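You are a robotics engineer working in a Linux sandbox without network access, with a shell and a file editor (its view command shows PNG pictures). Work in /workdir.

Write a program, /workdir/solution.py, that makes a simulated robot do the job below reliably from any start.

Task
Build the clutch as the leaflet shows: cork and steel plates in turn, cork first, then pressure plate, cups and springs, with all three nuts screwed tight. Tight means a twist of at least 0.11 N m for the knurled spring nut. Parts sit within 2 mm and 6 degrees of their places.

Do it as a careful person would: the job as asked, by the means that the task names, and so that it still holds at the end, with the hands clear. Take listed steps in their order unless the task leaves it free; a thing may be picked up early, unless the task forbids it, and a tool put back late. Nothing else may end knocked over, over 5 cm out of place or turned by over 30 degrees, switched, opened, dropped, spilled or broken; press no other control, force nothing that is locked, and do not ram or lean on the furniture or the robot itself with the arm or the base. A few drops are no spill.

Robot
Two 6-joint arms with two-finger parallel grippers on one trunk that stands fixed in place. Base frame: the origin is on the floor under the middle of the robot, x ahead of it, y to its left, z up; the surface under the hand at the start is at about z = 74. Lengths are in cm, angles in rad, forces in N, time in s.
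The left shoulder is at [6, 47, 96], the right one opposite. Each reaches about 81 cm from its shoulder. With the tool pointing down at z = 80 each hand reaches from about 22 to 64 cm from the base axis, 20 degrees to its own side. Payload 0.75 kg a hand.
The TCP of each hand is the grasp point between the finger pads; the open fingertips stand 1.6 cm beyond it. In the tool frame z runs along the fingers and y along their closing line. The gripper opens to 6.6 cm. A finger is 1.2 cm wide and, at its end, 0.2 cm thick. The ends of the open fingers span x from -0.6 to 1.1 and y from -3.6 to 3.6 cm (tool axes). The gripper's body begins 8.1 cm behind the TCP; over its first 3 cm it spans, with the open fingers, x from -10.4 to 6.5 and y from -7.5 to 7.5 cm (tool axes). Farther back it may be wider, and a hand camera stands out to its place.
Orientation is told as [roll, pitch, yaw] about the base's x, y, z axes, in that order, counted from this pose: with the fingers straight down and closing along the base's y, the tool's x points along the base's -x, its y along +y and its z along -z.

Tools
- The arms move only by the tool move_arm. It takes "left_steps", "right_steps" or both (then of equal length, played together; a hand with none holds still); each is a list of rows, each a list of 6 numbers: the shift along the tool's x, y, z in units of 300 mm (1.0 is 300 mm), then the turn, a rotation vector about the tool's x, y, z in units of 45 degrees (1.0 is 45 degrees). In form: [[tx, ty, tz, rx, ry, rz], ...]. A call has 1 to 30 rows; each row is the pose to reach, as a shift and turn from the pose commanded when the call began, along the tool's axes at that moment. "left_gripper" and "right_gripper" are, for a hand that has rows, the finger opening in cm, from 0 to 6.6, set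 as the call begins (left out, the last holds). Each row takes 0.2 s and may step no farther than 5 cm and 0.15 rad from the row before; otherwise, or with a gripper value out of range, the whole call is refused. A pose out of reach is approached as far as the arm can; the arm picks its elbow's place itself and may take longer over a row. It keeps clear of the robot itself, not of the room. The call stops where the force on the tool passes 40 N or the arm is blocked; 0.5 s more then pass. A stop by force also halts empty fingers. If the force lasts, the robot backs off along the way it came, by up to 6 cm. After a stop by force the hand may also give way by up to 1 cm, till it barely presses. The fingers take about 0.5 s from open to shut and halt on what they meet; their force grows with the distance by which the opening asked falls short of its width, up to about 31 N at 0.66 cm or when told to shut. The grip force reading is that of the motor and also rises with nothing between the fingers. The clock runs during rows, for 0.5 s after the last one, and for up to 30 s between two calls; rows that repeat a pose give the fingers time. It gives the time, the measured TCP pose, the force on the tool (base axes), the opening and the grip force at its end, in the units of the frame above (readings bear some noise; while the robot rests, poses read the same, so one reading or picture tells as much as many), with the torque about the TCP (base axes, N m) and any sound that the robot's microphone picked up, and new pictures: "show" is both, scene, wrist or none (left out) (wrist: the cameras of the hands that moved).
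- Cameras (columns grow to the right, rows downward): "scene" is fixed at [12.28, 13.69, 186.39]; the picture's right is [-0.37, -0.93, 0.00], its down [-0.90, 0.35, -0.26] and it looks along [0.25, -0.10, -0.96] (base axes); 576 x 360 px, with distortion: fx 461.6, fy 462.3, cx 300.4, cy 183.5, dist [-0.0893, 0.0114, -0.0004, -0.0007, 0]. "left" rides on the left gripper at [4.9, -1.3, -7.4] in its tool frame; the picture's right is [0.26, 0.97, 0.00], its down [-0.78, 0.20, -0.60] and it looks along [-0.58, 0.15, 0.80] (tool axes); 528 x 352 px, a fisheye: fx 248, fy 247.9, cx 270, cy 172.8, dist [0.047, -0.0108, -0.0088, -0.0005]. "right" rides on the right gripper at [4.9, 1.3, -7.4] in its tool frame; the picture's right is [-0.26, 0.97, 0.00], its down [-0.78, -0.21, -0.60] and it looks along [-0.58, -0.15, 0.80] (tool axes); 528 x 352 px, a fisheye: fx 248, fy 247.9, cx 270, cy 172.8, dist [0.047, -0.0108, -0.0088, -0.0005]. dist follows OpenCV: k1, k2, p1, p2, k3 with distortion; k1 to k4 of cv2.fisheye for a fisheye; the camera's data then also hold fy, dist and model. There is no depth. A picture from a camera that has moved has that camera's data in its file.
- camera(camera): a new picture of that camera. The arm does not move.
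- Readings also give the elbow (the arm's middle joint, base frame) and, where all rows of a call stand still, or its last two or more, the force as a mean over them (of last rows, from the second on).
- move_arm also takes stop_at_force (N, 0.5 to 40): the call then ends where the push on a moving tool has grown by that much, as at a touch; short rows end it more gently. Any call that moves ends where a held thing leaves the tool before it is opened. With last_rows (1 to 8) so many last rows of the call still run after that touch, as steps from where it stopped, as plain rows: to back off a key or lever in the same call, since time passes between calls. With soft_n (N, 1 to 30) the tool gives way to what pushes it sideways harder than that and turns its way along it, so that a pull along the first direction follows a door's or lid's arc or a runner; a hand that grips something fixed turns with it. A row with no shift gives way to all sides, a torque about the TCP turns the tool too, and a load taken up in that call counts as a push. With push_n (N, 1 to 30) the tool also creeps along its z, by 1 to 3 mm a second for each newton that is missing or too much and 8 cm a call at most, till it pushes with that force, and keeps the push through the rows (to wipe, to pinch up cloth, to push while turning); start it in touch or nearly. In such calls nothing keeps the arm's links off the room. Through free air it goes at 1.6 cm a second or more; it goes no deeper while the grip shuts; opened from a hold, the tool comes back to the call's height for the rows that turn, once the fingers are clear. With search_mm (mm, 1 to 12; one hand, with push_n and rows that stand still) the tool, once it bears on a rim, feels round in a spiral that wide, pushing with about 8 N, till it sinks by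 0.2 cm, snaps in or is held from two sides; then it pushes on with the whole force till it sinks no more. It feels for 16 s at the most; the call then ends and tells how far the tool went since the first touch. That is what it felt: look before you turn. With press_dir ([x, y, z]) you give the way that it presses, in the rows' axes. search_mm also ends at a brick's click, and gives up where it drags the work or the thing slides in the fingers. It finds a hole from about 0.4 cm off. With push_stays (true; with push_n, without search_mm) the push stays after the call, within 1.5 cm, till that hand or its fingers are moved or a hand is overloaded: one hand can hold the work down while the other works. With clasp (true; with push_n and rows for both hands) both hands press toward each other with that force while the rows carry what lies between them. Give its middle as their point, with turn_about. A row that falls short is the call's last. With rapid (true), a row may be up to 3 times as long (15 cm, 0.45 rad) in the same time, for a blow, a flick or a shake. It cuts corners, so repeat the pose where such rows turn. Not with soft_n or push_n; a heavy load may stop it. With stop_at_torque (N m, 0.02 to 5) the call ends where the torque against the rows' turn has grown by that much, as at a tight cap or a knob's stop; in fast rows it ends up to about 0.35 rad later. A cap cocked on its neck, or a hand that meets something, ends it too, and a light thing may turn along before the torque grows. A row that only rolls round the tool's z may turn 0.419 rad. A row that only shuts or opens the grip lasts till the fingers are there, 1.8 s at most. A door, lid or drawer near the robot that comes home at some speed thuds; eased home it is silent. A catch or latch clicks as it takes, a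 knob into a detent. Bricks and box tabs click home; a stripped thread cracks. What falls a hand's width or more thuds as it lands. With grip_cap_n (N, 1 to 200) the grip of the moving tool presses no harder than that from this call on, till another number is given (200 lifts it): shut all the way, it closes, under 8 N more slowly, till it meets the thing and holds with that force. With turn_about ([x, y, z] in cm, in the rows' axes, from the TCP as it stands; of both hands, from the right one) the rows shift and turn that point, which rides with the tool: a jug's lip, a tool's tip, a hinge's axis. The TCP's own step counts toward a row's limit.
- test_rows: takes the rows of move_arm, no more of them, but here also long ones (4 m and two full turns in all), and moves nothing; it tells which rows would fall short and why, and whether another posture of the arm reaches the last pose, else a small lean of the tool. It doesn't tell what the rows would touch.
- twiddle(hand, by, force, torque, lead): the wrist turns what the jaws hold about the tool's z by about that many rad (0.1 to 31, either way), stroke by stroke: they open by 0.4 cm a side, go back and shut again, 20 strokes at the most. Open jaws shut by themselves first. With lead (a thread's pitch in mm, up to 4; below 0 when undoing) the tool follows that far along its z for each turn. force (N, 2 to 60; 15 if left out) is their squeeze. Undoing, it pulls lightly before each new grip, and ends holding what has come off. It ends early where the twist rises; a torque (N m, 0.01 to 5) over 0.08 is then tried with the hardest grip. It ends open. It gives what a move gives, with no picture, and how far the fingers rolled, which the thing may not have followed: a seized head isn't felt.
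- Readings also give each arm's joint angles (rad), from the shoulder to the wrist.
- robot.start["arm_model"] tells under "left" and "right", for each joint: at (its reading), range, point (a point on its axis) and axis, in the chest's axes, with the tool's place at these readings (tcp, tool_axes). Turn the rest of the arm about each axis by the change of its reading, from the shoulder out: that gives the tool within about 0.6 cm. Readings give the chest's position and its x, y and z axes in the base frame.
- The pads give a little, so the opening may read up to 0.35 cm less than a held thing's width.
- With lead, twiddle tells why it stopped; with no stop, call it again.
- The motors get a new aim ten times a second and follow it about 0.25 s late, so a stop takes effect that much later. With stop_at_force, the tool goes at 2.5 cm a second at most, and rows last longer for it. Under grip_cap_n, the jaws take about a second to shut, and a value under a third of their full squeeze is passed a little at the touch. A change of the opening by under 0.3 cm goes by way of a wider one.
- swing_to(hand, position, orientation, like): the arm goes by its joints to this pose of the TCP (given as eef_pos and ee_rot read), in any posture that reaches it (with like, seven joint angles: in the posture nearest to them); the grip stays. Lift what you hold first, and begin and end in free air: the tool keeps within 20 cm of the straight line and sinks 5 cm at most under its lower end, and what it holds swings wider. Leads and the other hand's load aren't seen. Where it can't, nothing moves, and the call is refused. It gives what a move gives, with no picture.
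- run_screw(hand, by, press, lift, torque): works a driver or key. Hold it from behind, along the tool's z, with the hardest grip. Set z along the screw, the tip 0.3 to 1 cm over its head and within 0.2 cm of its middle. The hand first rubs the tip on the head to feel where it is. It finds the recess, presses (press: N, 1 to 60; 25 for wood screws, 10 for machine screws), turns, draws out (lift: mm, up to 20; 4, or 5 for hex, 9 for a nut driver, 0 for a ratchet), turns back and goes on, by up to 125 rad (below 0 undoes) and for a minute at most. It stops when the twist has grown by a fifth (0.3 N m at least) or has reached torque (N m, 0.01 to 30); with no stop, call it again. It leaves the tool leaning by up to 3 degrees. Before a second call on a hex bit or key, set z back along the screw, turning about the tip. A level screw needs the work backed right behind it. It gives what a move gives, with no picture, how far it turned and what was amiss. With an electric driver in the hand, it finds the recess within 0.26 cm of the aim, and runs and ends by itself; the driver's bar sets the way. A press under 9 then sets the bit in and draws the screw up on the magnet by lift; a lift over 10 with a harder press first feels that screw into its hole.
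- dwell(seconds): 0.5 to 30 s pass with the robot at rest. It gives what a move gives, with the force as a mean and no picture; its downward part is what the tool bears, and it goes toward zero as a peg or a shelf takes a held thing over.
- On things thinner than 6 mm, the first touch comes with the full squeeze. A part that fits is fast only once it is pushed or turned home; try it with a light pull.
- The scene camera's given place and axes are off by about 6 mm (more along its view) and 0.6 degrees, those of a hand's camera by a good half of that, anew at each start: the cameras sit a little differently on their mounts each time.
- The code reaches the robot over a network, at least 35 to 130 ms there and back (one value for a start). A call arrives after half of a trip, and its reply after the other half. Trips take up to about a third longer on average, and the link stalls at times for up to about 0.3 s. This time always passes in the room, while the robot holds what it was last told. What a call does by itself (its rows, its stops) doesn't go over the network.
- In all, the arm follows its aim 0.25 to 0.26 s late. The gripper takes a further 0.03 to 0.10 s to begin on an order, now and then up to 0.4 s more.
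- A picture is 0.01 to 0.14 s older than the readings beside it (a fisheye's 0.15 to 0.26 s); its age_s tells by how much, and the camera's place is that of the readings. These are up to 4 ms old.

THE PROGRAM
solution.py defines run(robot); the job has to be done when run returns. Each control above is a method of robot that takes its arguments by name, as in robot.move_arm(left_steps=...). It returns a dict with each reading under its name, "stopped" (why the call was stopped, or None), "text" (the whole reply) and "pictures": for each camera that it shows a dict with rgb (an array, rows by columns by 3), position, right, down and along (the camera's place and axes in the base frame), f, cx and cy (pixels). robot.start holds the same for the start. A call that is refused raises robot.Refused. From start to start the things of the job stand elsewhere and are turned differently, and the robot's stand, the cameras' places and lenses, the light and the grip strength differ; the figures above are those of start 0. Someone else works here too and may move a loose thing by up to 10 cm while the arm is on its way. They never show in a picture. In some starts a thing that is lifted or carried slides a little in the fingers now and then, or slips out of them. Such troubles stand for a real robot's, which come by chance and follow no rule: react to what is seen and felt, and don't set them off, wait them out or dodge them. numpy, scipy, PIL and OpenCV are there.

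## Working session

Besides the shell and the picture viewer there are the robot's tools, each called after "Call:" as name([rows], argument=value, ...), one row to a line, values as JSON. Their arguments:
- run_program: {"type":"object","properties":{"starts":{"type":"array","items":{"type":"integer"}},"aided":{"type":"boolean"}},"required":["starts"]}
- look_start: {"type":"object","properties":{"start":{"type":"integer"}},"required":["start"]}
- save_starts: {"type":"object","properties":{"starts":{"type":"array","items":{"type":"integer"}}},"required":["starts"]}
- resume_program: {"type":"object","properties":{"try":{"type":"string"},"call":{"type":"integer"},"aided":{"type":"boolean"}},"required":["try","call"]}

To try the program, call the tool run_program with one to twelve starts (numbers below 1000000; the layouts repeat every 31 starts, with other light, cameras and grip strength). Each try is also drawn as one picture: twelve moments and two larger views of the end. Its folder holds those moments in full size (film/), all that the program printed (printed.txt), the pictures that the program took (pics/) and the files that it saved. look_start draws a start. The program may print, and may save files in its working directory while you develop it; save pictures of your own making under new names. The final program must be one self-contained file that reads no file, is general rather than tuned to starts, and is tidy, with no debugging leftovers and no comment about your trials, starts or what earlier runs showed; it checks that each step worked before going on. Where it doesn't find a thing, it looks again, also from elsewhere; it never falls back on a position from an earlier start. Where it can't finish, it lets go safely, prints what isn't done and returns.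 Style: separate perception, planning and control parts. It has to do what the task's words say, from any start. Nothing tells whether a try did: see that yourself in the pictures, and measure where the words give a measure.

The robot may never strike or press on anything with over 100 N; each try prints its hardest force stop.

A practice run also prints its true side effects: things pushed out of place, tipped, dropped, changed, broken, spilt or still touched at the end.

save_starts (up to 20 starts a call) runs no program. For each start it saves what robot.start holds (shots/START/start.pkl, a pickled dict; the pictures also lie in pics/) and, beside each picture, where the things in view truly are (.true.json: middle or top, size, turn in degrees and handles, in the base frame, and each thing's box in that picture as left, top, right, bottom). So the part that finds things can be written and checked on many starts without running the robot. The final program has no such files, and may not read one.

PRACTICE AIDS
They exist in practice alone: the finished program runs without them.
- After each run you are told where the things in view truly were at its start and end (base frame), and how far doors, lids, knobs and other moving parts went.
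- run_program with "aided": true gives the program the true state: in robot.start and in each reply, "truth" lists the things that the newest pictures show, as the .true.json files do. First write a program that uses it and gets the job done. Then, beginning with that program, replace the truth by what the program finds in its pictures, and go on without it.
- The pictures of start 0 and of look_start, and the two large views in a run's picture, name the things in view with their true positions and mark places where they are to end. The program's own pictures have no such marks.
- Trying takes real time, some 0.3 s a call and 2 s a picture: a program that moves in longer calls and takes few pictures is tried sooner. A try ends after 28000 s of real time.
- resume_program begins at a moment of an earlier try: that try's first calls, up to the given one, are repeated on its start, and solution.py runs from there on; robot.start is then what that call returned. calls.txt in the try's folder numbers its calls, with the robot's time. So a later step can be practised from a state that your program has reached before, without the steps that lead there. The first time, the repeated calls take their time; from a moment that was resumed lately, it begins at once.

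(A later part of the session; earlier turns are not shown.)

```bash
cd /workdir; cat src/h_space.py src/i_plan.py src/k_arm.py
```

```text
# --------------------------------------------------------------------------
# Planning: where a hand can be, and how it gets there
# --------------------------------------------------------------------------

def lattice(low, high, spacing):
    """Points on the faces of a box."""
    axes = [np.linspace(a, b, 2 + int((b - a) / spacing)) for a, b in zip(low, high)]
    points = np.array(list(itertools.product(*axes)))
    return points[box_distance(points, low, high) > -1e-6]


HAND_BODY = np.concatenate([
    lattice((-2.9, -7.5, -11), (2.9, 7.5, -7), 3), lattice((3.8, -2.9, -9), (6.6, 2.9, -6.2), 2.5),
    lattice((-10.5, -2.3, -15), (-5.5, 2.3, -10), 3), lattice((-3.5, -3.5, -23), (3.5, 3.5, -12), 5)])


def finger_points(gap):
    """Points on both fingers, in the tool's frame."""
    shape, points = Fingertips(gap), []
    for side, rise in itertools.product((-1, 1), (0, 0.3, 0.7, 1.1, 1.5, 2, 2.6, 3.3, 4, 5, 6.5)):
        corners = shape.corners(side, rise)
        points += list(np.linspace(corners[::2], corners[1::2], 5))
    return np.concatenate(points)


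def pointing(yaw, lean=0.0, toward=0.0):
    """A tool's rotation: its camera looks along yaw, and its fingers lean off the vertical toward a heading."""
    return rot_z(toward) @ rot_y(-lean) @ rot_z(yaw - toward) @ DOWNWARD


class Space:
    """Knows which poses the arms reach and how far these keep from the things on the table."""

    LOW = np.array([-2.0, -1.2, 0.3, -1.9, 0.3, -2.8])
    HIGH = np.array([2.0, 1.36, 2.75, 1.9, 2.12, 2.8])

    def __init__(self, scene):
        self.scene, self.calibration = scene, scene.calibration

    def bearing(self, hand, point):
        offset = point - self.calibration.linkage[hand].shoulder
        return np.arctan2(offset[1], offset[0])

    def strain(self, hand, tool):
        """How awkward a pose is for an arm; infinite where it is out of reach."""
        joints = self.calibration.joints(hand, tool)
        room = np.minimum(joints - self.LOW, self.HIGH - joints)
        if room.min() < 0:
            return np.inf
        return np.sum(np.maximum(0.3 - room, 0)) + 0.08 * joints[3] ** 2 + 0.03 * joints[5] ** 2

    def gaps(self, points, ignore=(), enough=3.0):
        """The distance from each point to the table and the things on it, as far as it matters."""
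        gaps = np.minimum(points[:, 2] - TABLE, enough)
        for thing in self.scene.things():
            if thing not in ignore:
                near = np.linalg.norm(points - thing.pose[:3, 3], axis=1) < thing.shape.size + enough
                if near.any():
                    gaps[near] = np.minimum(gaps[near], thing.shape.distance(apply(inverse(thing.pose), points[near])))
        return gaps

    def clearance(self, points, ignore=()):
        return self.gaps(points, ignore).min()

    def view(self, hand, target, distance, spin=0.0):
        """A free pose whose camera sees a target clear of the fingers, the wrist turned by about spin."""
        bearing, points = self.bearing(hand, target), np.r_[HAND_BODY, finger_points(6.6)]
        eye, sight = self.calibration.lens(hand)[:3, 3], unit(np.array([-0.33, 0.09 * SIDES[hand], 1.0]))
        options = []
        for lean, twist, back in itertools.product(np.arange(-14, 56, 7) * DEG, np.arange(-2, 3) * 0.5, (0, 4, 8)):
            rotation = pointing(bearing + spin + twist, lean, bearing)
            tool = pose(rotation, target - rotation @ (eye + (distance + back) * sight))
            slant = np.arccos(-(rotation @ sight)[2])
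            options.append((self.strain(hand, tool) + slant + 0.3 * abs(twist) + 0.05 * back, len(options), tool))
        for cost, _, tool in sorted(options):
            if np.isfinite(cost) and self.clearance(apply(tool, points)) > 2:
                return tool
        return None

    def route(self, hand, start, goal, points):
        """Joint readings that lead from one posture to another, high enough for points that ride with the tool."""
        ends = [self.calibration.tool(hand, joints) for joints in (start, goal)]
        needed = min([2.0] + [self.clearance(apply(tool, points)) - 0.3 for tool in ends])
        best = (-np.inf, None)
        for level in (0, 84, 88, 92, 97, 103):
            corners = [self.calibration.joints(hand, raised(tool, level - tool[2, 3]), 0.35)
                       for tool in ends if level > tool[2, 3]]
            corners = [np.clip(joints, self.LOW, self.HIGH) for joints in corners] + [goal]
            least = min(self.clearance(apply(self.calibration.tool(hand, joints), points))
                        for a, b in zip([start] + corners, corners)
                        for joints in np.linspace(a, b, 3 + int(np.abs(b - a) @ [20, 20, 12, 8, 8, 4])))
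            if least >= needed:
                return corners
            best = max(best, (least, corners), key=lambda option: option[0])
        return best[1]


# --------------------------------------------------------------------------
# Planning: which hand takes a part, how, and where to
# --------------------------------------------------------------------------

Hold = namedtuple("Hold", "tool width lean")
Seat = namedtuple("Seat", "shape pose stud")
Move = namedtuple("Move", "cost hand hold grasp place")
PINCH = np.array([0.3, 0.0, 1.3])
ROOM = 0.7


def hold_at(point, yaw, lean, depth, width):
    """A hold with a point of the part between the pads, so deep in from the fingertips."""
    rotation = pointing(yaw, lean, yaw)
    return Hold(pose(rotation, point - rotation @ (PINCH[0], 0, Fingertips.end - depth)), width, lean)


def holds(shape):
    """The ways to hold a part, apart from those that its symmetry adds."""
    if isinstance(shape, PressurePlate):
        return [hold_at(0.95 * UP, yaw, lean, 0.45, 2 * shape.knob)
                for yaw in np.arange(0, 120, 15) * DEG for lean in np.array([0, 15, 30]) * DEG]
    if isinstance(shape, Plate):
        angle, outer = (0, shape.tab_end) if isinstance(shape, CorkPlate) else (np.pi / 6, shape.outer)
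        point = (outer + shape.inner) / 2 * heading(angle) - shape.thick / 2 * UP
        return [hold_at(point, angle + side * np.pi / 2, lean, shape.thick / 2 + 0.2, outer - shape.inner)
                for side in (-1, 1) for lean in np.array([0, 15, 30, -15]) * DEG]
    return [hold_at((shape.top - shape.grip) * UP, 0, lean * DEG, 0.3 + 0.1 * (lean == 0), 2 * shape.rim)
            for lean in (0, 15, 30, 40, 48, 60, 75, 90, -15, -30, -40, -48, -60, -75, -90)]


def turns(shape):
    """The turns that leave a part as it is."""
    count = shape.symmetry or 24
    spins = [pose(rot_z(2 * np.pi * k / count)) for k in range(count)]
    flipped = [pose(rot_x(np.pi)) @ spin for spin in spins]
    return spins + flipped if shape.reversible else spins


def seats(basket):
    """Where the parts belong in the basket's frame, in the order of the leaflet."""
    places, level = [], basket.floor
    for shape in [CorkPlate(), SteelPlate()] * 3 + [CorkPlate(), PressurePlate()]:
        level += shape.thick
        yaw = {CorkPlate: 0, SteelPlate: np.pi / 6, PressurePlate: basket.first_stud}[type(shape)]
        places.append(Seat(shape, flat_pose(0, 0, level, yaw), None))
    cup_bottom = level + Cup.flange - Cup.length
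    for shape, bottom in ((Cup(), cup_bottom), (Spring(), cup_bottom + Cup.floor), (Nut(), basket.stud_top)):
        places += [Seat(shape, flat_pose(*stud, bottom - shape.bottom), k) for k, stud in enumerate(basket.studs())]
    return places


def crowding(gaps, wanted):
    """The cost of fingers that come nearer to things than wanted."""
    if gaps.min() < -0.35:
        return np.inf
    return 3 * max(wanted - gaps.min(), 0) + 6 * max(-gaps.min(), 0) + np.maximum(wanted - gaps, 0).sum() / 10


class Planner:
    """Chooses hands, holds and resting places."""

    HOVER = 4.5

    def __init__(self, scene, space):
        self.scene, self.space = scene, space

    def reach_cost(self, hand, tool):
        if tool[2, 2] > -0.45:
            return np.inf
        return max(self.space.strain(hand, tool), self.space.strain(hand, raised(tool, self.HOVER)))

    def cheapest(self, hand, tools, room_cost):
        """The best of some tool poses: first by reach, then by the room for the hand."""
        best = (np.inf, None)
        for cost, k in sorted((self.reach_cost(hand, tool), k) for k, tool in enumerate(tools)):
            if cost >= best[0]:
                break
            best = min(best, (cost + room_cost(tools[k]), k), key=lambda option: option[0])
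        return best

    def on_table(self, hand, hold, part, place):
        """The cost of holding a part at a place on the table, and the part's best turn there."""
        fingers = finger_points(hold.width + ROOM)

        def room_cost(tool):
            if self.space.clearance(apply(tool, HAND_BODY), [part]) < 0.7:
                return np.inf
            return crowding(self.space.gaps(apply(tool, fingers), [part], 1.0), 0.4) + 8 * tool[2, 1] ** 2

        places = [place @ turn for turn in turns(part.shape)]
        cost, k = self.cheapest(hand, [turned @ hold.tool for turned in places], room_cost)
        return cost, None if k is None else places[k]

    def release_height(self, seat, held):
        """How far over its seat a part has to be let go, for the fingertips to stay clear."""
        basket, tips = self.scene.basket.shape, Fingertips(1.0).corners(1, 0)
        lowest = apply(seat.pose @ inverse(held), tips)[:, 2].min()
        return max(max(basket.hub_top, basket.level) + 0.2 - lowest, 0.1)

    def in_basket(self, hand, hold, seat):
        """The cost of bringing a part to its seat, and the part's best turn there."""
        basket, fingers = self.scene.basket, finger_points(hold.width + 0.5)
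        if isinstance(seat.shape, Nut):
            if hold.lean:
                return np.inf, None

        def room_cost(tool):
            if self.space.clearance(apply(tool, HAND_BODY)) < 0.7:
                return np.inf
            return crowding(basket.shape.close_distance(apply(inverse(basket.pose) @ tool, fingers), seat.stud), 0.25)

        height = self.release_height(seat, inverse(hold.tool))
        places = [seat.pose @ turn for turn in turns(seat.shape) if turn[2, 2] > 0]
        cost, k = self.cheapest(hand, [raised(basket.pose @ place, height) @ hold.tool for place in places], room_cost)
        return cost + abs(hold.lean) * (3 if isinstance(seat.shape, Plate) else 1), None if k is None else places[k]

    def hold_cost(self, hand, hold):
        """Rings are best seen on the side away from the camera; a level hand is the most exact."""
        return 0.3 * (inverse(hold.tool)[1, 3] * SIDES[hand] < -1) + 0.3 * abs(hold.lean)

    def grasps(self, part, place):
        """For each hand and hold, the cheapest way to hold a part that lies at a place."""
        options = {}
        for hand, (k, hold) in itertools.product(SIDES, enumerate(holds(part.shape))):
            cost, turned = self.on_table(hand, hold, part, place)
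            if np.isfinite(cost):
                options[hand, k] = Move(cost + self.hold_cost(hand, hold), hand, hold, turned, None)
        return options

    def direct(self, grasps, seat_costs):
        return min((move._replace(cost=move.cost + seat_costs[key][0], place=seat_costs[key][1])
                    for key, move in grasps.items()), key=lambda move: move.cost, default=NO_MOVE)

    def seat_costs(self, seat):
        return {(hand, k): self.in_basket(hand, hold, seat)
                for hand in SIDES for k, hold in enumerate(holds(seat.shape))}

    def carry(self, grasps, part, place):
        """The cheapest way to set a part down at a place."""
        best = NO_MOVE
        for move in sorted(grasps.values(), key=lambda move: move.cost):
            if move.cost < best.cost:
                cost, turned = self.on_table(move.hand, move.hold, part, place)
                best = min(best, move._replace(cost=move.cost + cost, place=turned), key=lambda move: move.cost)
        return best

    def stations(self, part):
        """Free places at which a part can rest upright."""
        shape, others = part.shape, [thing for thing in self.scene.parts if thing is not part]
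        if isinstance(shape, Plate):
            places = [raised(tray.pose @ flat_pose(*slot, Tray.rail_top, yaw), shape.thick)
                      for tray in self.scene.trays.values() for slot in tray.shape.slots()
                      for yaw in [np.pi / 2 if isinstance(shape, CorkPlate) else 0]]
            return [place for place in places if all(
                apart(place, other.pose) > 5.6 + min(other.shape.size, 5.6) for other in others)]
        middle = blend(*(tray.pose for tray in self.scene.trays.values()), 0.5)
        points = apply(middle, [(x, y, 0) for x in np.arange(-12, 12.1, 3) for y in np.arange(-42, 42.1, 3)])
        ring = np.concatenate([arc(radius, 0.3, 12)[0] for radius in (0.6, 1.5, 2.4)])
        places = []
        for point in points:
            foot = np.array([*point[:2], self.scene.support(point)])
            level = all(self.scene.support(foot + 1.5 * heading(a)) == foot[2] for a in np.arange(4) * np.pi / 2)
            if level and self.space.clearance(foot + ring, [part]) > 0.25:
                places.append(flat_pose(*foot - shape.bottom * UP))
        return places

    def to_seat(self, part, seat):
        """The next move of a part on its way to its seat; its place is in the basket's frame if it gets there."""
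        grasps, seat_costs = self.grasps(part, part.pose), self.seat_costs(seat)
        best, last = self.direct(grasps, seat_costs), True
        if best.cost < 3:
            return best, last
        hands = {hand for (hand, _), (cost, _) in seat_costs.items() if np.isfinite(cost)}
        shoulders = [self.space.calibration.linkage[hand].shoulder for hand in hands | {hand for hand, _ in grasps}]
        total = best.cost
        for place in sorted(self.stations(part), key=lambda place: max(
                np.linalg.norm(place[:3, 3] - shoulder) for shoulder in shoulders))[:6]:
            first = self.carry(grasps, part, place)
            if first.cost + 2 < total:
                cost = first.cost + 2 + self.direct(self.grasps(part, place), seat_costs).cost
                if cost < total:
                    total, best, last = cost, first, False
        return best, last

    def aside(self, part):
        """The cheapest move of a part to a free place."""
        grasps = self.grasps(part, part.pose)
        return min((self.carry(grasps, part, place) for place in self.stations(part) if apart(place, part.pose) > 8),
                   key=lambda move: move.cost, default=NO_MOVE)


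NO_MOVE = Move(np.inf, None, None, None, None)


# --------------------------------------------------------------------------
# Control: one arm
# --------------------------------------------------------------------------

class Arm:
    """Moves one hand to true poses.

    A joint follows its aim only once that lies beyond the joint's friction (PLAY) and its
    sag, so the aims are led by that much; `slack` is where each aim lies within the play.
    """

    PLAY = np.array([4.0, 5.0, 5.0, 2.5, 2.5, 4.0]) * 1e-3
    LOADED_PLAY = np.array([0.0, 0.011, 0.0, 0.0, 0.0, 0.0])
    LIGHT = np.array([0, 0, 0, 1, 1, 1])
    SAG = np.array([-0.022, -0.02, 0.0])
    ROW_SHIFT, ROW_TURN, MOST_ROWS = 4.0, 0.13, 30

    def __init__(self, robot, hand, calibration):
        self.robot, self.hand, self.calibration = robot, hand, calibration
        self.linkage = calibration.linkage[hand]
        self.slack = np.zeros(6)
        self.read(robot.start)

    def read(self, reply):
        self.joints = self.linkage.joints(read_tool(reply, self.hand))
        self.gap = reply[self.hand + "_finger_gap"]
        self.force = np.array(reply[self.hand + "_contact_force"])
        self.reply = reply

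    def tool(self):
        return self.calibration.tool(self.hand, self.joints)

    def joints_for(self, tool):
        return self.calibration.joints(self.hand, tool)

    def play(self, joints):
        return self.PLAY + self.LOADED_PLAY * self.linkage.levers(joints)[0]

    def aim(self, joints, slack):
        aim = joints + slack
        aim[Calibration.SAGGING] += self.SAG * self.linkage.levers(joints)
        return aim

    def follow(self, path, gap=None, rest=0, **options):
        """Passes through joint readings, one a row, and stays at the last for `rest` more rows."""
        while len(path) + rest > self.MOST_ROWS:
            part = self.MOST_ROWS - rest - 2
            self.follow(path[:part], gap, **{**options, "show": "none"})
            path, gap = path[part:], None
        start = self.linkage.forward(self.aim(self.joints, self.slack))
        slack, before, rows = self.slack * self.LIGHT, self.joints, []
        for joints in path:
            moving = np.abs(joints - before) > 4e-4
            slack = np.where(moving, self.play(joints) * np.sign(joints - before), slack)
            before = np.where(moving, joints, before)
            step = step_between(start, self.linkage.forward(self.aim(before, slack)))
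            rows.append(list(np.r_[step[:3] / 30, step[3:] / (np.pi / 4)]))
        if gap is not None:
            options[self.hand + "_gripper"] = float(np.clip(gap, 0, 6.6))
        self.read(self.robot.move_arm(**{self.hand + "_steps": rows + rows[-1:] * rest}, **options))
        self.slack = np.clip(slack + before - self.joints, -self.play(before), self.play(before))
        if self.reply["stopped"] and not any(name.startswith("stop_at") for name in options):
            raise Setback(self.reply["stopped"])

    def rows_for(self, start, end, stride):
        step = step_between(start, end)
        return 1 + int(max(np.linalg.norm(step[:3]) / stride, np.linalg.norm(step[3:]) / self.ROW_TURN))

    def glide(self, tool, stride=2.0, **options):
        """Goes straight to a pose."""
        start = self.tool()
        count = self.rows_for(start, tool, stride)
        self.follow([self.joints_for(blend(start, tool, (k + 1) / count)) for k in range(count)], **options)

    def travel(self, waypoints, **options):
        """Goes through joint readings, easing in and out."""
        corners = np.array([self.joints] + list(waypoints))
        fine = np.concatenate([np.linspace(a, b, 20, endpoint=False) for a, b in zip(corners, corners[1:])]
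                              + [corners[-1:]])
        tools = [self.linkage.forward(joints) for joints in fine]
        steps = np.array([step_between(a, b) for a, b in zip(tools, tools[1:])])
        costs = np.maximum(np.linalg.norm(steps[:, :3], axis=1) / self.ROW_SHIFT,
                           np.linalg.norm(steps[:, 3:], axis=1) / self.ROW_TURN) + 1e-9
        progress = np.r_[0, np.cumsum(costs)]
        count = int(progress[-1] + 3)
        pace = np.minimum(np.minimum(np.arange(count), np.arange(count)[::-1]) * 0.35 + 0.3, 1.0)
        marks = np.cumsum(pace) / pace.sum() * progress[-1]
        self.follow(np.array([np.interp(marks, progress, column) for column in fine.T]).T, **options)

    def miss(self, tool, point):
        """How far a point that rides with the tool is from where a pose would put it, and the turn about the vertical."""
        return self.miss_at(self.joints, tool, point)

    def miss_at(self, joints, tool, point):
        now = self.calibration.tool(self.hand, joints)
        return np.r_[apply(tool, point) - apply(now, point), turn_vector(tool[:3, :3] @ now[:3, :3].T)[2]]

    def edge(self, tool, point, stride=1.0, **options):
        """Brings a riding point to its place: the height by the arm, the rest by the wrist, which has little play."""
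        rise = self.miss(tool, point)[2]
        joints = self.joints_for(raised(self.tool(), rise)) if abs(rise) > 0.12 else self.joints.copy()
        for _ in range(2):
            axes, pivots = (rows[3:] for rows in self.linkage.axes(joints + self.calibration.offsets(self.hand, joints)))
            answer = np.c_[np.cross(axes, apply(tool, point) - pivots)[:, :2], axes[:, 2]].T
            joints[3:] += np.linalg.solve(answer, self.miss_at(joints, tool, point)[[0, 1, 3]])
        count = 1 + int(max(abs(rise) / stride, np.abs(joints - self.joints).max() / self.ROW_TURN))
        self.follow(np.linspace(self.joints, joints, count + 1)[1:], **options)

    def settle(self, tool, point, within=0.07, tries=4):
        """Corrects the hand till the readings put a riding point over its place."""
        for _ in range(tries):
            miss = self.miss(tool, point)
            if np.hypot(miss[0], miss[1]) < within and abs(miss[3]) < 0.012:
                return
            self.edge(raised(tool, -miss[2]), point)

    def grip(self, gap, **options):
        self.follow([self.joints], gap, rest=2, **options)

    def shot(self):
        """The picture of the last reply."""
        return Shot(self.hand, self.joints, self.gap, self.reply["pictures"][self.hand])
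```

```bash
cd /workdir; cat src/l_work.py exp/e5.py exp/e6.py dev/harness.py dev/lib.py dev/tr.py dev/mont.py
```

```text
# --------------------------------------------------------------------------
# Control: looking, picking up and putting down
# --------------------------------------------------------------------------

class Load:
    """A part in a hand, and its pose in the tool's frame."""

    def __init__(self, part, hold, held):
        self.part, self.hold, self.held = part, hold, held
        self.shape = part.shape

    def points(self):
        return apply(self.held, self.shape.extent())

    def foot(self):
        """The middle of the part's underside, in the tool's frame."""
        return apply(self.held, self.shape.bottom * UP)


class Worker:
    """Does the single steps of the job, with one arm at a time."""

    def __init__(self, robot):
        self.robot = robot
        self.scene = Scene(robot.start)
        self.space = Space(self.scene)
        self.planner = Planner(self.scene, self.space)
        self.arms = {hand: Arm(robot, hand, self.scene.calibration) for hand in SIDES}
        self.arm, self.load = None, None
        self.parked = set()

    def use(self, hand):
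        """Makes a hand the working one, with the other out of its way."""
        for other in set(SIDES) - {hand} - self.parked:
            self.arm = self.arms[other]
            self.go(pose(DOWNWARD, (32, 50 * SIDES[other], 100)))
        self.arm, self.parked = self.arms[hand], set(SIDES) - {hand}

    def go(self, tool, **options):
        arm = self.arm
        points = [HAND_BODY, finger_points(max(arm.gap, options.get("gap") or 0))[::3]]
        points += [self.load.points()] if self.load else []
        arm.travel(self.space.route(arm.hand, arm.joints, arm.joints_for(tool), np.concatenate(points)), **options)

    def picture(self):
        return self.scene.calibration.picture(self.arm.shot())

    def look(self, target, distance, spin=0.0):
        """Takes a picture of a point, if the working hand can."""
        tool = self.space.view(self.arm.hand, np.asarray(target, float), distance, spin)
        if tool is None:
            return None
        self.go(tool, gap=6.6, **SEE)
        return self.picture()

    def sight(self, part, reach):
        """Finds a loose part anew in the newest picture."""
        fit = self.scene.refit(self.picture(), part, reach)
        note('sight', part.shape.name, tell(fit.pose), '%.2f %d' % (fit.support, fit.count), step_between(part.pose, fit.pose)[:3], true_near(self, part.shape, fit.pose))
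        if fit.support < part.shape.least_support:
            raise Setback("the %s is not where it was" % part.shape.name)
        change = fit.pose @ inverse(part.pose)
        part.pose = fit.pose
        return change

    def pick(self, part, move):
        arm, hold = self.arm, move.hold
        tool = move.grasp @ hold.tool
        self.go(raised(tool, Planner.HOVER), gap=max(hold.width + ROOM, 4.0), **SEE)
        tool = self.sight(part, 1.2) @ tool
        arm.glide(raised(tool, 2.0), 1.0, **SEE)
        tool = self.sight(part, 0.4) @ tool
        arm.edge(raised(tool, 1.0), PINCH, gap=hold.width + ROOM + 0.3)
        arm.settle(tool, PINCH, 0.12)
        arm.edge(tool, PINCH)
        note('pick miss', arm.miss(tool, PINCH))
        arm.settle(tool, PINCH, 0.1, 2)
        arm.grip(0)
        note('gap', arm.gap, 'of', hold.width, arm.miss(tool, PINCH))
        if abs(arm.gap - hold.width + 0.12) > 0.35:
            raise Setback("the fingers missed the %s" % part.shape.name)
        gripped = tool @ inverse(hold.tool)
        held = inverse(arm.tool()) @ gripped
        held[1, 3] -= apply(held, apply(hold.tool, PINCH))[1]
        self.load = Load(part, hold, held)
        self.scene.parts.remove(part)
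        arm.glide(raised(arm.tool(), Planner.HOVER), 1.5, **SEE)
        self.check_load()

    def check_load(self):
        """Finds how the part lies in the fingers now, and gives the picture."""
        load, tool, picture = self.load, self.arm.tool(), self.picture()
        if self.arm.gap < load.hold.width - 0.6:
            raise Setback("the %s slipped out" % load.shape.name)
        fit = self.scene.refit_held(picture, tool, load.shape, load.held)
        note('held', in_tool(load.held, inverse(tool) @ fit.pose), '%.2f %d' % (fit.support, fit.count), tell(fit.pose), true_near(self, load.shape, fit.pose))
        load.held = inverse(tool) @ fit.pose
        load.part.pose = fit.pose
        return picture

    def let_go(self, sweep=0.0, height=Planner.HOVER):
        """Opens the fingers and lifts them away, after sweeping them away from the part's middle."""
        arm, outward = self.arm, unit(self.arm.tool()[:3, :3] @ ((PINCH - self.load.held[:3, 3]) * (0, 1, 0)))
        arm.grip(self.load.hold.width + 0.5)
        self.load = None
        if sweep:
            arm.edge(shifted(arm.tool(), sweep * outward), PINCH, rest=1)
        arm.glide(raised(arm.tool(), height), 1.5, **SEE)

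    def put_down(self, place):
        arm, load = self.arm, self.load
        self.go(raised(place, Planner.HOVER) @ inverse(load.held), **SEE)
        self.check_load()
        arm.glide(raised(place, 1.2) @ inverse(load.held), 1.2)
        arm.edge(raised(place, 0.05) @ inverse(load.held), load.foot(), 0.5)
        note('put miss', arm.miss(place @ inverse(load.held), load.foot()))
        load.part.pose = shifted(place, np.r_[apply(arm.tool(), load.foot())[:2] - place[:2, 3], 0])
        self.scene.parts.append(load.part)
        self.let_go()
        self.sight(load.part, 0.8)

    def over_seat(self, place, bottom):
        """The tool's pose with the held part's underside at this height over its place in the basket."""
        lifted = raised(place, bottom - place[2, 3] - self.load.shape.bottom)
        return self.scene.basket.pose @ lifted @ inverse(self.load.held)

    def check_aim(self, settled):
        fit = self.scene.refit_basket(self.check_load(), [self.load.part], settled)
        note('  in basket', tell(inverse(fit.pose) @ self.arm.tool() @ self.load.held), '%.2f %d' % (fit.support, fit.count), tell(fit.pose), true_near(self, Basket, fit.pose))
        return merit(fit) > 0.35

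    def line_up(self, place, bottom, settled):
        """Lowers the held part to a height, and centres it there by what the camera sees."""
        arm = self.arm
        arm.edge(self.over_seat(place, bottom), self.load.foot())
        arm.settle(self.over_seat(place, bottom), self.load.foot(), 0.1)
        arm.follow([arm.joints], show="wrist")
        if not self.check_aim(settled):
            raise Setback("the basket is not where it was")
        arm.settle(self.over_seat(place, bottom), self.load.foot())
        note('lined', arm.miss(self.over_seat(place, bottom), self.load.foot()))

    def bring(self, place):
        """Brings the held part to just over the studs, right above its place."""
        self.go(self.over_seat(place, 12.0), **SEE)
        self.check_aim(False)
        self.arm.glide(self.over_seat(place, 10.2), 1.0)
        self.line_up(place, Basket.stud_top + 0.6, False)

    def insert(self, seat, place):
        arm = self.arm
        self.bring(place)
        self.line_up(place, Basket.wall_top + 0.45, True)
        height = self.planner.release_height(seat._replace(pose=place), self.load.held)
        tool = self.over_seat(place, place[2, 3] + seat.shape.bottom + height)
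        arm.edge(tool, self.load.foot(), 0.5)
        note('insert miss', arm.miss(tool, self.load.foot()), arm.force, 'drop', height)
        self.let_go(0.4 * isinstance(seat.shape, SteelPlate))


SEE = {"rest": 2, "show": "wrist"}


KIND={'cork plate':CorkPlate,'steel plate':SteelPlate,'pressure plate':PressurePlate,'spring cup':Cup,'clutch spring':Spring,'knurled spring nut':Nut}
def marks(w,shot,wide=False):
    cal=w.scene.calibration;pic=cal.picture(shot)
    for t in list(w.scene.trays.values())+([w.scene.basket] if w.scene.basket else []):
        P=t.shape.edges(pic.eye_in(t.pose))[0]
        if pic.shows(pic.project(apply(t.pose,P))).mean()<.35: continue
        f=nearby_fit(pic,t.shape,t.pose,doubt(1,1,2,2))
        if wide and t is not w.scene.basket: f=max(f,find_tray(pic,t.shape,t.pose[:3,3],5),key=merit)
        if merit(f)>(.4 if t is w.scene.basket else .55): cal.note(shot,pic,t,f)
    cal.solve(3 if wide else 1)
def survey(w):
    sc=w.scene;cal=sc.calibration;things=[]
    def gather():
        for t in w.robot.truth:
            things[:]=[o for o in things if np.linalg.norm(np.array(o['centre'])-t['centre'])>.6 or o['name']!=t['name']]+[t]
    for h,side in SIDES.items():
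        sh=w.arms[h].shot();cal.learn_mount(sh);pic=cal.picture(sh)
        f=find_tray(pic,Tray(side),np.array([48,10+32*side,TABLE]),22)
        sc.trays[h]=Thing(Tray(side),standing(f.pose));cal.note(sh,pic,sc.trays[h],f)
    cal.solve(4);gather()
    mid=(sc.trays['left'].pose[:3,3]+sc.trays['right'].pose[:3,3])/2
    sc.leaflet=Thing(Leaflet(),flat_pose(mid[0]+15,mid[1],TABLE))
    for h,side in SIDES.items():
        w.use(h);arm=w.arm;T=sc.trays[h].pose
        for k,(x,y,d,spin) in enumerate([(0,-3,36,0),(-10,4,30,-.7),(7,4,30,.7),(0,-31,34,0),(-14,-24,30,.5),(10,-24,30,-.5),(0,-3,28,1.6),(0,-3,28,-1.6)]):
            if w.look(apply(T,(x,y*side,1)),d,spin*side) is None: continue
            marks(w,arm.shot(),k<2);gather()
            if k==3 and h=='left':
                f=find_basket(w.picture(),Basket(),mid,16);assert merit(f)>.38
                sc.basket=Thing(Basket(),standing(f.pose));V=pose(pointing(0,15*DEG),(mid[0]-10,mid[1]+8,102))
                arm.glide(V if w.space.strain(h,V)<9 else arm.tool(),**SEE)
                f=find_leaflet(w.picture(),Leaflet(),flat_pose(mid[0]+18,mid[1],TABLE));sc.leaflet.pose=standing(f.pose)
    cal.solve(3);return things
def inventory(w,things):
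    b=[t for t in things if 'basket' in t['name']][0];G=w.scene.basket.pose@inverse(flat_pose(*b['centre'][:2],TABLE,b['yaw']*DEG))
    for t in things:
        if t['name'] not in KIND: continue
        s=KIND[t['name']]();z=t['foot_top_z']
        if isinstance(s,Plate): P=flat_pose(*t['centre'][:2],z[0]+s.thick,(t['yaw']+{CorkPlate:0,SteelPlate:30,PressurePlate:-30}[type(s)])*DEG)
        else: P=flat_pose(*t['centre'])
        w.scene.parts.append(Thing(s,G@P))
    note(len(w.scene.parts),'parts')
def close_look(w,part):
    for h in sorted(SIDES,key=lambda h:np.linalg.norm(part.pose[:3,3]-w.scene.calibration.linkage[h].shoulder)):
        w.use(h)
        if w.look(part.pose[:3,3],20 if isinstance(part.shape,Plate) else 14) is not None: w.sight(part,1.5);return
def fetch(w,seat):
    sc=w.scene;free=lambda p:not any(o.pose[2,3]>p.pose[2,3]+.1 and apart(o.pose,p.pose)<9 and isinstance(o.shape,PressurePlate) and isinstance(p.shape,Plate) for o in sc.parts)
    for p in sc.parts:
        if isinstance(seat.shape,SteelPlate) and isinstance(p.shape,PressurePlate) and not all(map(free,sc.parts)):
            close_look(w,p);m=w.planner.aside(p);note('ASIDE',m.cost,m.hand,m.hold.lean/DEG,tell(m.place));w.use(m.hand);w.pick(p,m);w.put_down(m.place);break
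    part=min((p for p in sc.parts if type(p.shape) is type(seat.shape)),key=lambda p:apart(p.pose,sc.basket.pose))
    close_look(w,part)
    while True:
        t=time.process_time();m,last=w.planner.to_seat(part,seat);note('MOVE',part.shape.name,'%.2f'%m.cost,m.hand,m.hold.lean/DEG,last,tell(m.place),'cpu %.1f'%(time.process_time()-t))
        try: w.use(m.hand);w.pick(part,m)
        except Setback as e:
            note('SETBACK',e);print(e);w.load=None;w.arm.glide(raised(w.arm.tool(),3),gap=4)
            if part not in sc.parts: sc.parts.append(part)
            close_look(w,part);continue
        if last: return part,m
        w.put_down(m.place)
def laid(w,seat):
    B=w.scene.basket;pic=w.picture()
    w.scene.refit_basket(pic,[Thing(seat.shape,B.pose@seat.pose)]);f=w.scene.seat_fit(pic,seat)
    note('LAID',tell(f.pose),'want',tell(seat.pose),'%.2f %d'%(f.support,f.count),true_near(w,seat.shape,B.pose@f.pose),true_near(w,Basket,B.pose))
    B.shape.mounted.append(Thing(seat.shape,seat.pose))
def mount(w,seat):
    part,m=fetch(w,seat);w.insert(seat,m.place);laid(w,seat)
def run(robot):
    if robot.start['time']>1: w=restore(robot)
    else: w=Worker(logged(robot));inventory(w,survey(w));checkpoint(w,'survey')
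    B=w.scene.basket.shape;B.mounted=[Thing(s.shape,s.pose) for s in seats(B)[:len(B.mounted)]]
    for seat in seats(Basket())[len(B.mounted):14]:
        mount(w,seat);checkpoint(w,seat.shape.name)
def nut(w,seat):
    part,m=fetch(w,seat);arm=w.arm;h=arm.hand;w.bring(m.place);B=w.scene.basket
    def state(tag): note(tag,'foot',apply(inverse(B.pose)@arm.tool(),foot)-np.r_[m.place[:2,3],0],'q6 %.2f'%arm.joints[5],'gap',arm.gap,arm.force,arm.reply[h+'_wrist_torque'],true_near(w,Nut,B.pose@m.place))
    foot=w.load.foot()
    arm.edge(w.over_seat(m.place,8.2),foot,.3,show='wrist');state('down')
    for k in range(2):
        sg=1 if arm.joints[5]<0 or k else -1
        room=2.85-arm.joints[5];n=int(min(room,2.4)/.3)
        if n<1: break
        arm.read(w.robot.move_arm(**{h+'_steps':[[0,0,0,0,0,.3*(j+1)/(np.pi/4)] for j in range(n)]},push_n=3,show='wrist'));state('turned')
    for k in range(5):
        arm.read(w.robot.twiddle(hand=h,by=12 if k==0 else 31,force=15,torque=.15,lead=1.0));state('twiddle');t=arm.reply['text']
        arm.follow([arm.joints],show='wrist');state('look')
        if 'tight' in t or 'twist' in t: break
    w.load=None;arm.glide(raised(arm.tool(),4.5),1.5,**SEE);laid(w,seat)
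def run(robot):
    w=Worker(logged(robot));inventory(w,survey(w))
    B=w.scene.basket.shape;S=seats(B);B.mounted=[Thing(s.shape,s.pose) for s in S[:7]]
    for seat in S[7:14]: mount(w,seat)
    for seat in S[14:16]: nut(w,seat)


# ---- development harness ----
import pickle, time, os, sys, types, glob
np.set_printoptions(suppress=True, linewidth=200, precision=2)
class Logged:
    def __init__(s, robot, n=0):
        s.r = robot; s.Refused = robot.Refused; s.start = robot.start; s.n = n; s.last = robot.start; s.truth = robot.start.get('truth', [])
        s.f = open('log.pkl', 'wb'); pickle.dump(('start', {}, robot.start), s.f); s.f.flush()
    def __getattr__(s, name):
        if name.startswith('_'): raise AttributeError(name)
        def call(**kw):
            s.n += 1
            try: r = getattr(s.r, name)(**kw)
            except s.Refused as e:
                pickle.dump((name, kw, str(e)), s.f); s.f.flush(); raise
            pickle.dump((name, kw, r), s.f); s.f.flush(); s.last = r
            if r.get('pictures'): s.truth = r.get('truth', [])
            if r.get('stopped'): note('STOPPED', r['stopped'][:150])
            odd = [l for l in r['text'].split('\n') if not l.startswith(('time', 'left_', 'right_', 'chest', 'pictures', 'stopped', 'left joints allow', 'right joints allow'))]
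            if odd: note('TEXT', ' | '.join(odd)[:400])
            return r
        return call
_notes = open('notes.txt', 'w', buffering=1)
_robot = []
def note(*a): print('[%d]' % (_robot[0].n if _robot else 0), *a, file=_notes)
def logged(robot, n=0):
    _robot[:] = [Logged(robot, n)]; return _robot[0]
def _module():
    m = types.ModuleType(__name__); m.__dict__.update(globals()); sys.modules[__name__] = m
class _P(pickle.Pickler):
    def persistent_id(s, o): return 'robot' if isinstance(o, Logged) else None
class _U(pickle.Unpickler):
    def persistent_load(s, i): return _robot[0]
    def find_class(s, m, n): return globals()[n] if m == __name__ or m == 'solution' else super().find_class(m, n)
def checkpoint(state, tag=''):
    _module()
    with open('state_%d.pkl' % _robot[0].n, 'wb') as f: _P(f).dump((_robot[0].last['time'], state))
    note('checkpoint', tag)
def restore(robot):
    """the newest checkpoint whose time is that of robot.start"""
    start = os.getcwd().split('_start')[-1]
    for p in sorted(glob.glob('/workdir/runs/*_start%s/state_*.pkl' % start), key=os.path.getmtime)[::-1]:
        if p.startswith(os.getcwd()): continue
        logged(robot, int(p.split('_')[-1][:-4])) if not _robot else None
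        with open(p, 'rb') as f: t, state = _U(f).load()
        if abs(t - robot.start['time']) < .3:
            _robot[0].n = int(p.split('_')[-1][:-4]); note('restored', p); return state
    raise RuntimeError('no checkpoint at %s' % robot.start['time'])
def tell(T): return '%s yaw %.1f lean %.1f' % (T[:3, 3].round(2), yaw_of(T) / DEG, lean_of(T) / DEG)
def in_tool(a, b): return np.r_[b[:3, 3] - a[:3, 3], turn_vector(b[:3, :3] @ a[:3, :3].T) / DEG]
def true_near(w, shape, T):
    c = [t for t in w.robot.truth if t['name'].endswith(shape.name)]
    if not c: return ''
    t = min(c, key=lambda t: np.linalg.norm(t['centre'] - T[:3, 3])); return 'TRUE', t['centre'], t['yaw'], t['tilt']
import os,glob,pickle,json,sys
os.environ['OPENBLAS_NUM_THREADS']='1'
for f in sorted(glob.glob('/workdir/src/*.py')): exec(compile(open(f).read(),f,'exec'))
from mont import load,grid,save,up
np.set_printoptions(suppress=True,linewidth=200,precision=2)
def read_cam(d):
    u,_,v=np.linalg.svd(np.c_[d['right'],d['down'],d['along']]);return pose(u@v,d['position'])
def overlay(pic,items,k=3,crop=None,mask=False,gamma=1):
    im=(255*(np.clip(pic.colour,0,255)/255)**gamma).astype(np.uint8)
    if mask: im[pic.free==0]=im[pic.free==0]//2+np.array([0,0,100],np.uint8)
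    im=up(im,k).copy();U=[]
    for it,col in zip(items,[(0,255,0),(255,0,255),(0,255,255),(255,255,0)]*9):
        P,D,s=it[0].edges(pic.eye_in(it[1]));u=pic.project(apply(it[1],P[s]));u=u[pic.shows(u)];U.append(u)
        for a in u: cv2.circle(im,tuple(int(v) for v in ((a+.5)*k-.5)*4),3,col,-1,cv2.LINE_AA,2)
    if crop:
        u=np.concatenate(U);c=((u.min(0)+u.max(0))/2 if len(u) else np.array([264,100]))
        x0=int(np.clip(c[0]-crop[0]/2,0,528-crop[0]));y0=int(np.clip(c[1]-crop[1]/2,0,352-crop[1]))
        im=im[y0*k:(y0+crop[1])*k,x0*k:(x0+crop[0])*k]
    return np.ascontiguousarray(im)
def label(im,t):
    cv2.putText(im,t,(3,14),0,.5,(0,0,0),3);cv2.putText(im,t,(3,14),0,.5,(255,255,0),1);return im
def shape_bundle(views,names,prior,spreads=(2,1.5,1,1,.8,.7,.7),sig=.3):
    """views: [pic, shape, guess, pose]; tunes class attributes"""
    cls=type(views[0][1]);x0=np.array([getattr(cls,n) for n in names],float)
    for sp in spreads:
        H=np.eye(len(names))/sig**2;x=np.array([getattr(cls,n) for n in names],float);b=H@(x0-x)
        for v in views:
            pic,sh,g,T=v;f=fit_shape(pic,sh,g,prior,(sp,),T);v[3]=T=f.pose
            eye=pic.eye_in(T);P,D,s=sh.edges(eye);s=s&pic.shows(pic.project(apply(T,P)))
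            if s.sum()<8: continue
            m,w,J,_=edge_offsets(pic,T,P[s],D[s],sp);S=[];w=w*.15
            for n in names:
                a=getattr(cls,n);setattr(cls,n,a+1e-4);S.append(np.sum(J[:,:3]*(sh.edges(eye)[0]-P)[s],1)/1e-4);setattr(cls,n,a)
            S=np.array(S).T;A=np.linalg.inv(J.T*w@J+prior);C=S.T*w@J
            H+=S.T*w@S-C@A@C.T;b+=S.T*w@m-C@A@(J.T*w@m+prior@step_between(T,g))
        for n,v in zip(names,x+np.linalg.solve(H,b)): setattr(cls,n,float(v))
    print(', '.join('%s %.3f(%.3f)'%(n,getattr(cls,n),e) for n,e in zip(names,np.sqrt(np.diag(np.linalg.inv(H))))))
def start_pic(S,h):
    d=S['pictures'][h];pic=Picture(d,read_cam(d));f=find_fingertips(pic,read_tool(S,h),S[h+'_finger_gap'])
    for hull in Fingertips(S[h+'_finger_gap']).hulls(): pic.hide(apply(f.pose,hull))
    return pic
def read_log(path):
    L=[]
    with open(glob.glob('/workdir/runs/%s/log.pkl'%path)[0],'rb') as f:
        while True:
            try: L.append(pickle.load(f))
            except EOFError: return L
def shots_of(L,cal):
    return [Shot(h,cal.linkage[h].joints(read_tool(r,h)),r[h+'_finger_gap'],r['pictures'][h]) for n,kw,r in L if isinstance(r,dict) for h in SIDES if h in r.get('pictures',{})]
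def standing(p): return flat_pose(p[0,3],p[1,3],TABLE,yaw_of(p))
def calibrate(L,most=40):
    S=L[0][2];cal=Calibration(S);SH=shots_of(L,cal);tr={};B=None
    for sh in SH[:2]:
        side=SIDES[sh.hand];cal.learn_mount(sh);pic=cal.picture(sh);f=find_tray(pic,Tray(side),np.array([48,10+32*side,74.]),22)
        tr[sh.hand]=Thing(Tray(side),standing(f.pose));cal.note(sh,pic,tr[sh.hand],f)
    cal.solve(4)
    for k,sh in enumerate(SH[2:most]):
        pic=cal.picture(sh)
        for t in tr.values():
            if pic.shows(pic.project(apply(t.pose,t.shape.edges(None)[0]))).mean()<.35: continue
            f=nearby_fit(pic,t.shape,t.pose,doubt(1,1,2,2))
            if merit(f)<.6: f=max(f,find_tray(pic,t.shape,t.pose[:3,3],5),key=merit)
            if merit(f)>.55: cal.note(sh,pic,t,f)
        cal.solve(2)
    return cal,SH,tr
def all_truth(L):
    things=[]
    for n,kw,r in L:
        for t in (r.get('truth',[]) if isinstance(r,dict) else []):
            things=[o for o in things if np.linalg.norm(np.array(o['centre'])-t['centre'])>.6 or o['name']!=t['name']]+[t]
    return things
KIND={'cork plate':CorkPlate,'steel plate':SteelPlate,'pressure plate':PressurePlate,'spring cup':Cup,'clutch spring':Spring,'knurled spring nut':Nut}
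class _U(pickle.Unpickler):
    def persistent_load(s,i): return None
    def find_class(s,m,n):
        if m=='<run_path>': return globals().get(n) or type(n,(),{})
        return super().find_class(m,n)
def state(run,n): return _U(open(glob.glob('/workdir/runs/%s*/state_%d.pkl'%(run,n))[0],'rb')).load()[1]
import json,glob
def truth(s):
    out={}
    for c in ('scene','left','right'):
        for t in json.load(open(f'/workdir/shots/{s}/pics/000_{c}.true.json'))['things']:
            out[(t['name'],tuple(t['centre']))]=t
    return sorted(out.values(),key=lambda t:t['name'])
if __name__=='__main__':
  for s in range(4):
    print('--',s)
    for t in truth(s): print(t['name'],t['centre'],t['size'],t['yaw'],t['tilt'],t['foot_top_z'],{k:v for k,v in t.items() if k not in('name','centre','size','yaw','tilt','foot_top_z','box')})
import sys,cv2,numpy as np,pickle
def load(s): return pickle.load(open(f'/workdir/shots/{s}/start.pkl','rb'))
def grid(ims,cols):
    h=max(i.shape[0] for i in ims);w=max(i.shape[1] for i in ims)
    rows=(len(ims)+cols-1)//cols
    o=np.zeros((rows*h,cols*w,3),np.uint8)
    for k,i in enumerate(ims):
        o[k//cols*h:k//cols*h+i.shape[0],k%cols*w:k%cols*w+i.shape[1]]=i
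    return o
def save(n,rgb): cv2.imwrite('/workdir/v/'+n+'.png',rgb[...,::-1])
def up(i,k): return cv2.resize(i,None,fx=k,fy=k,interpolation=cv2.INTER_CUBIC)
```

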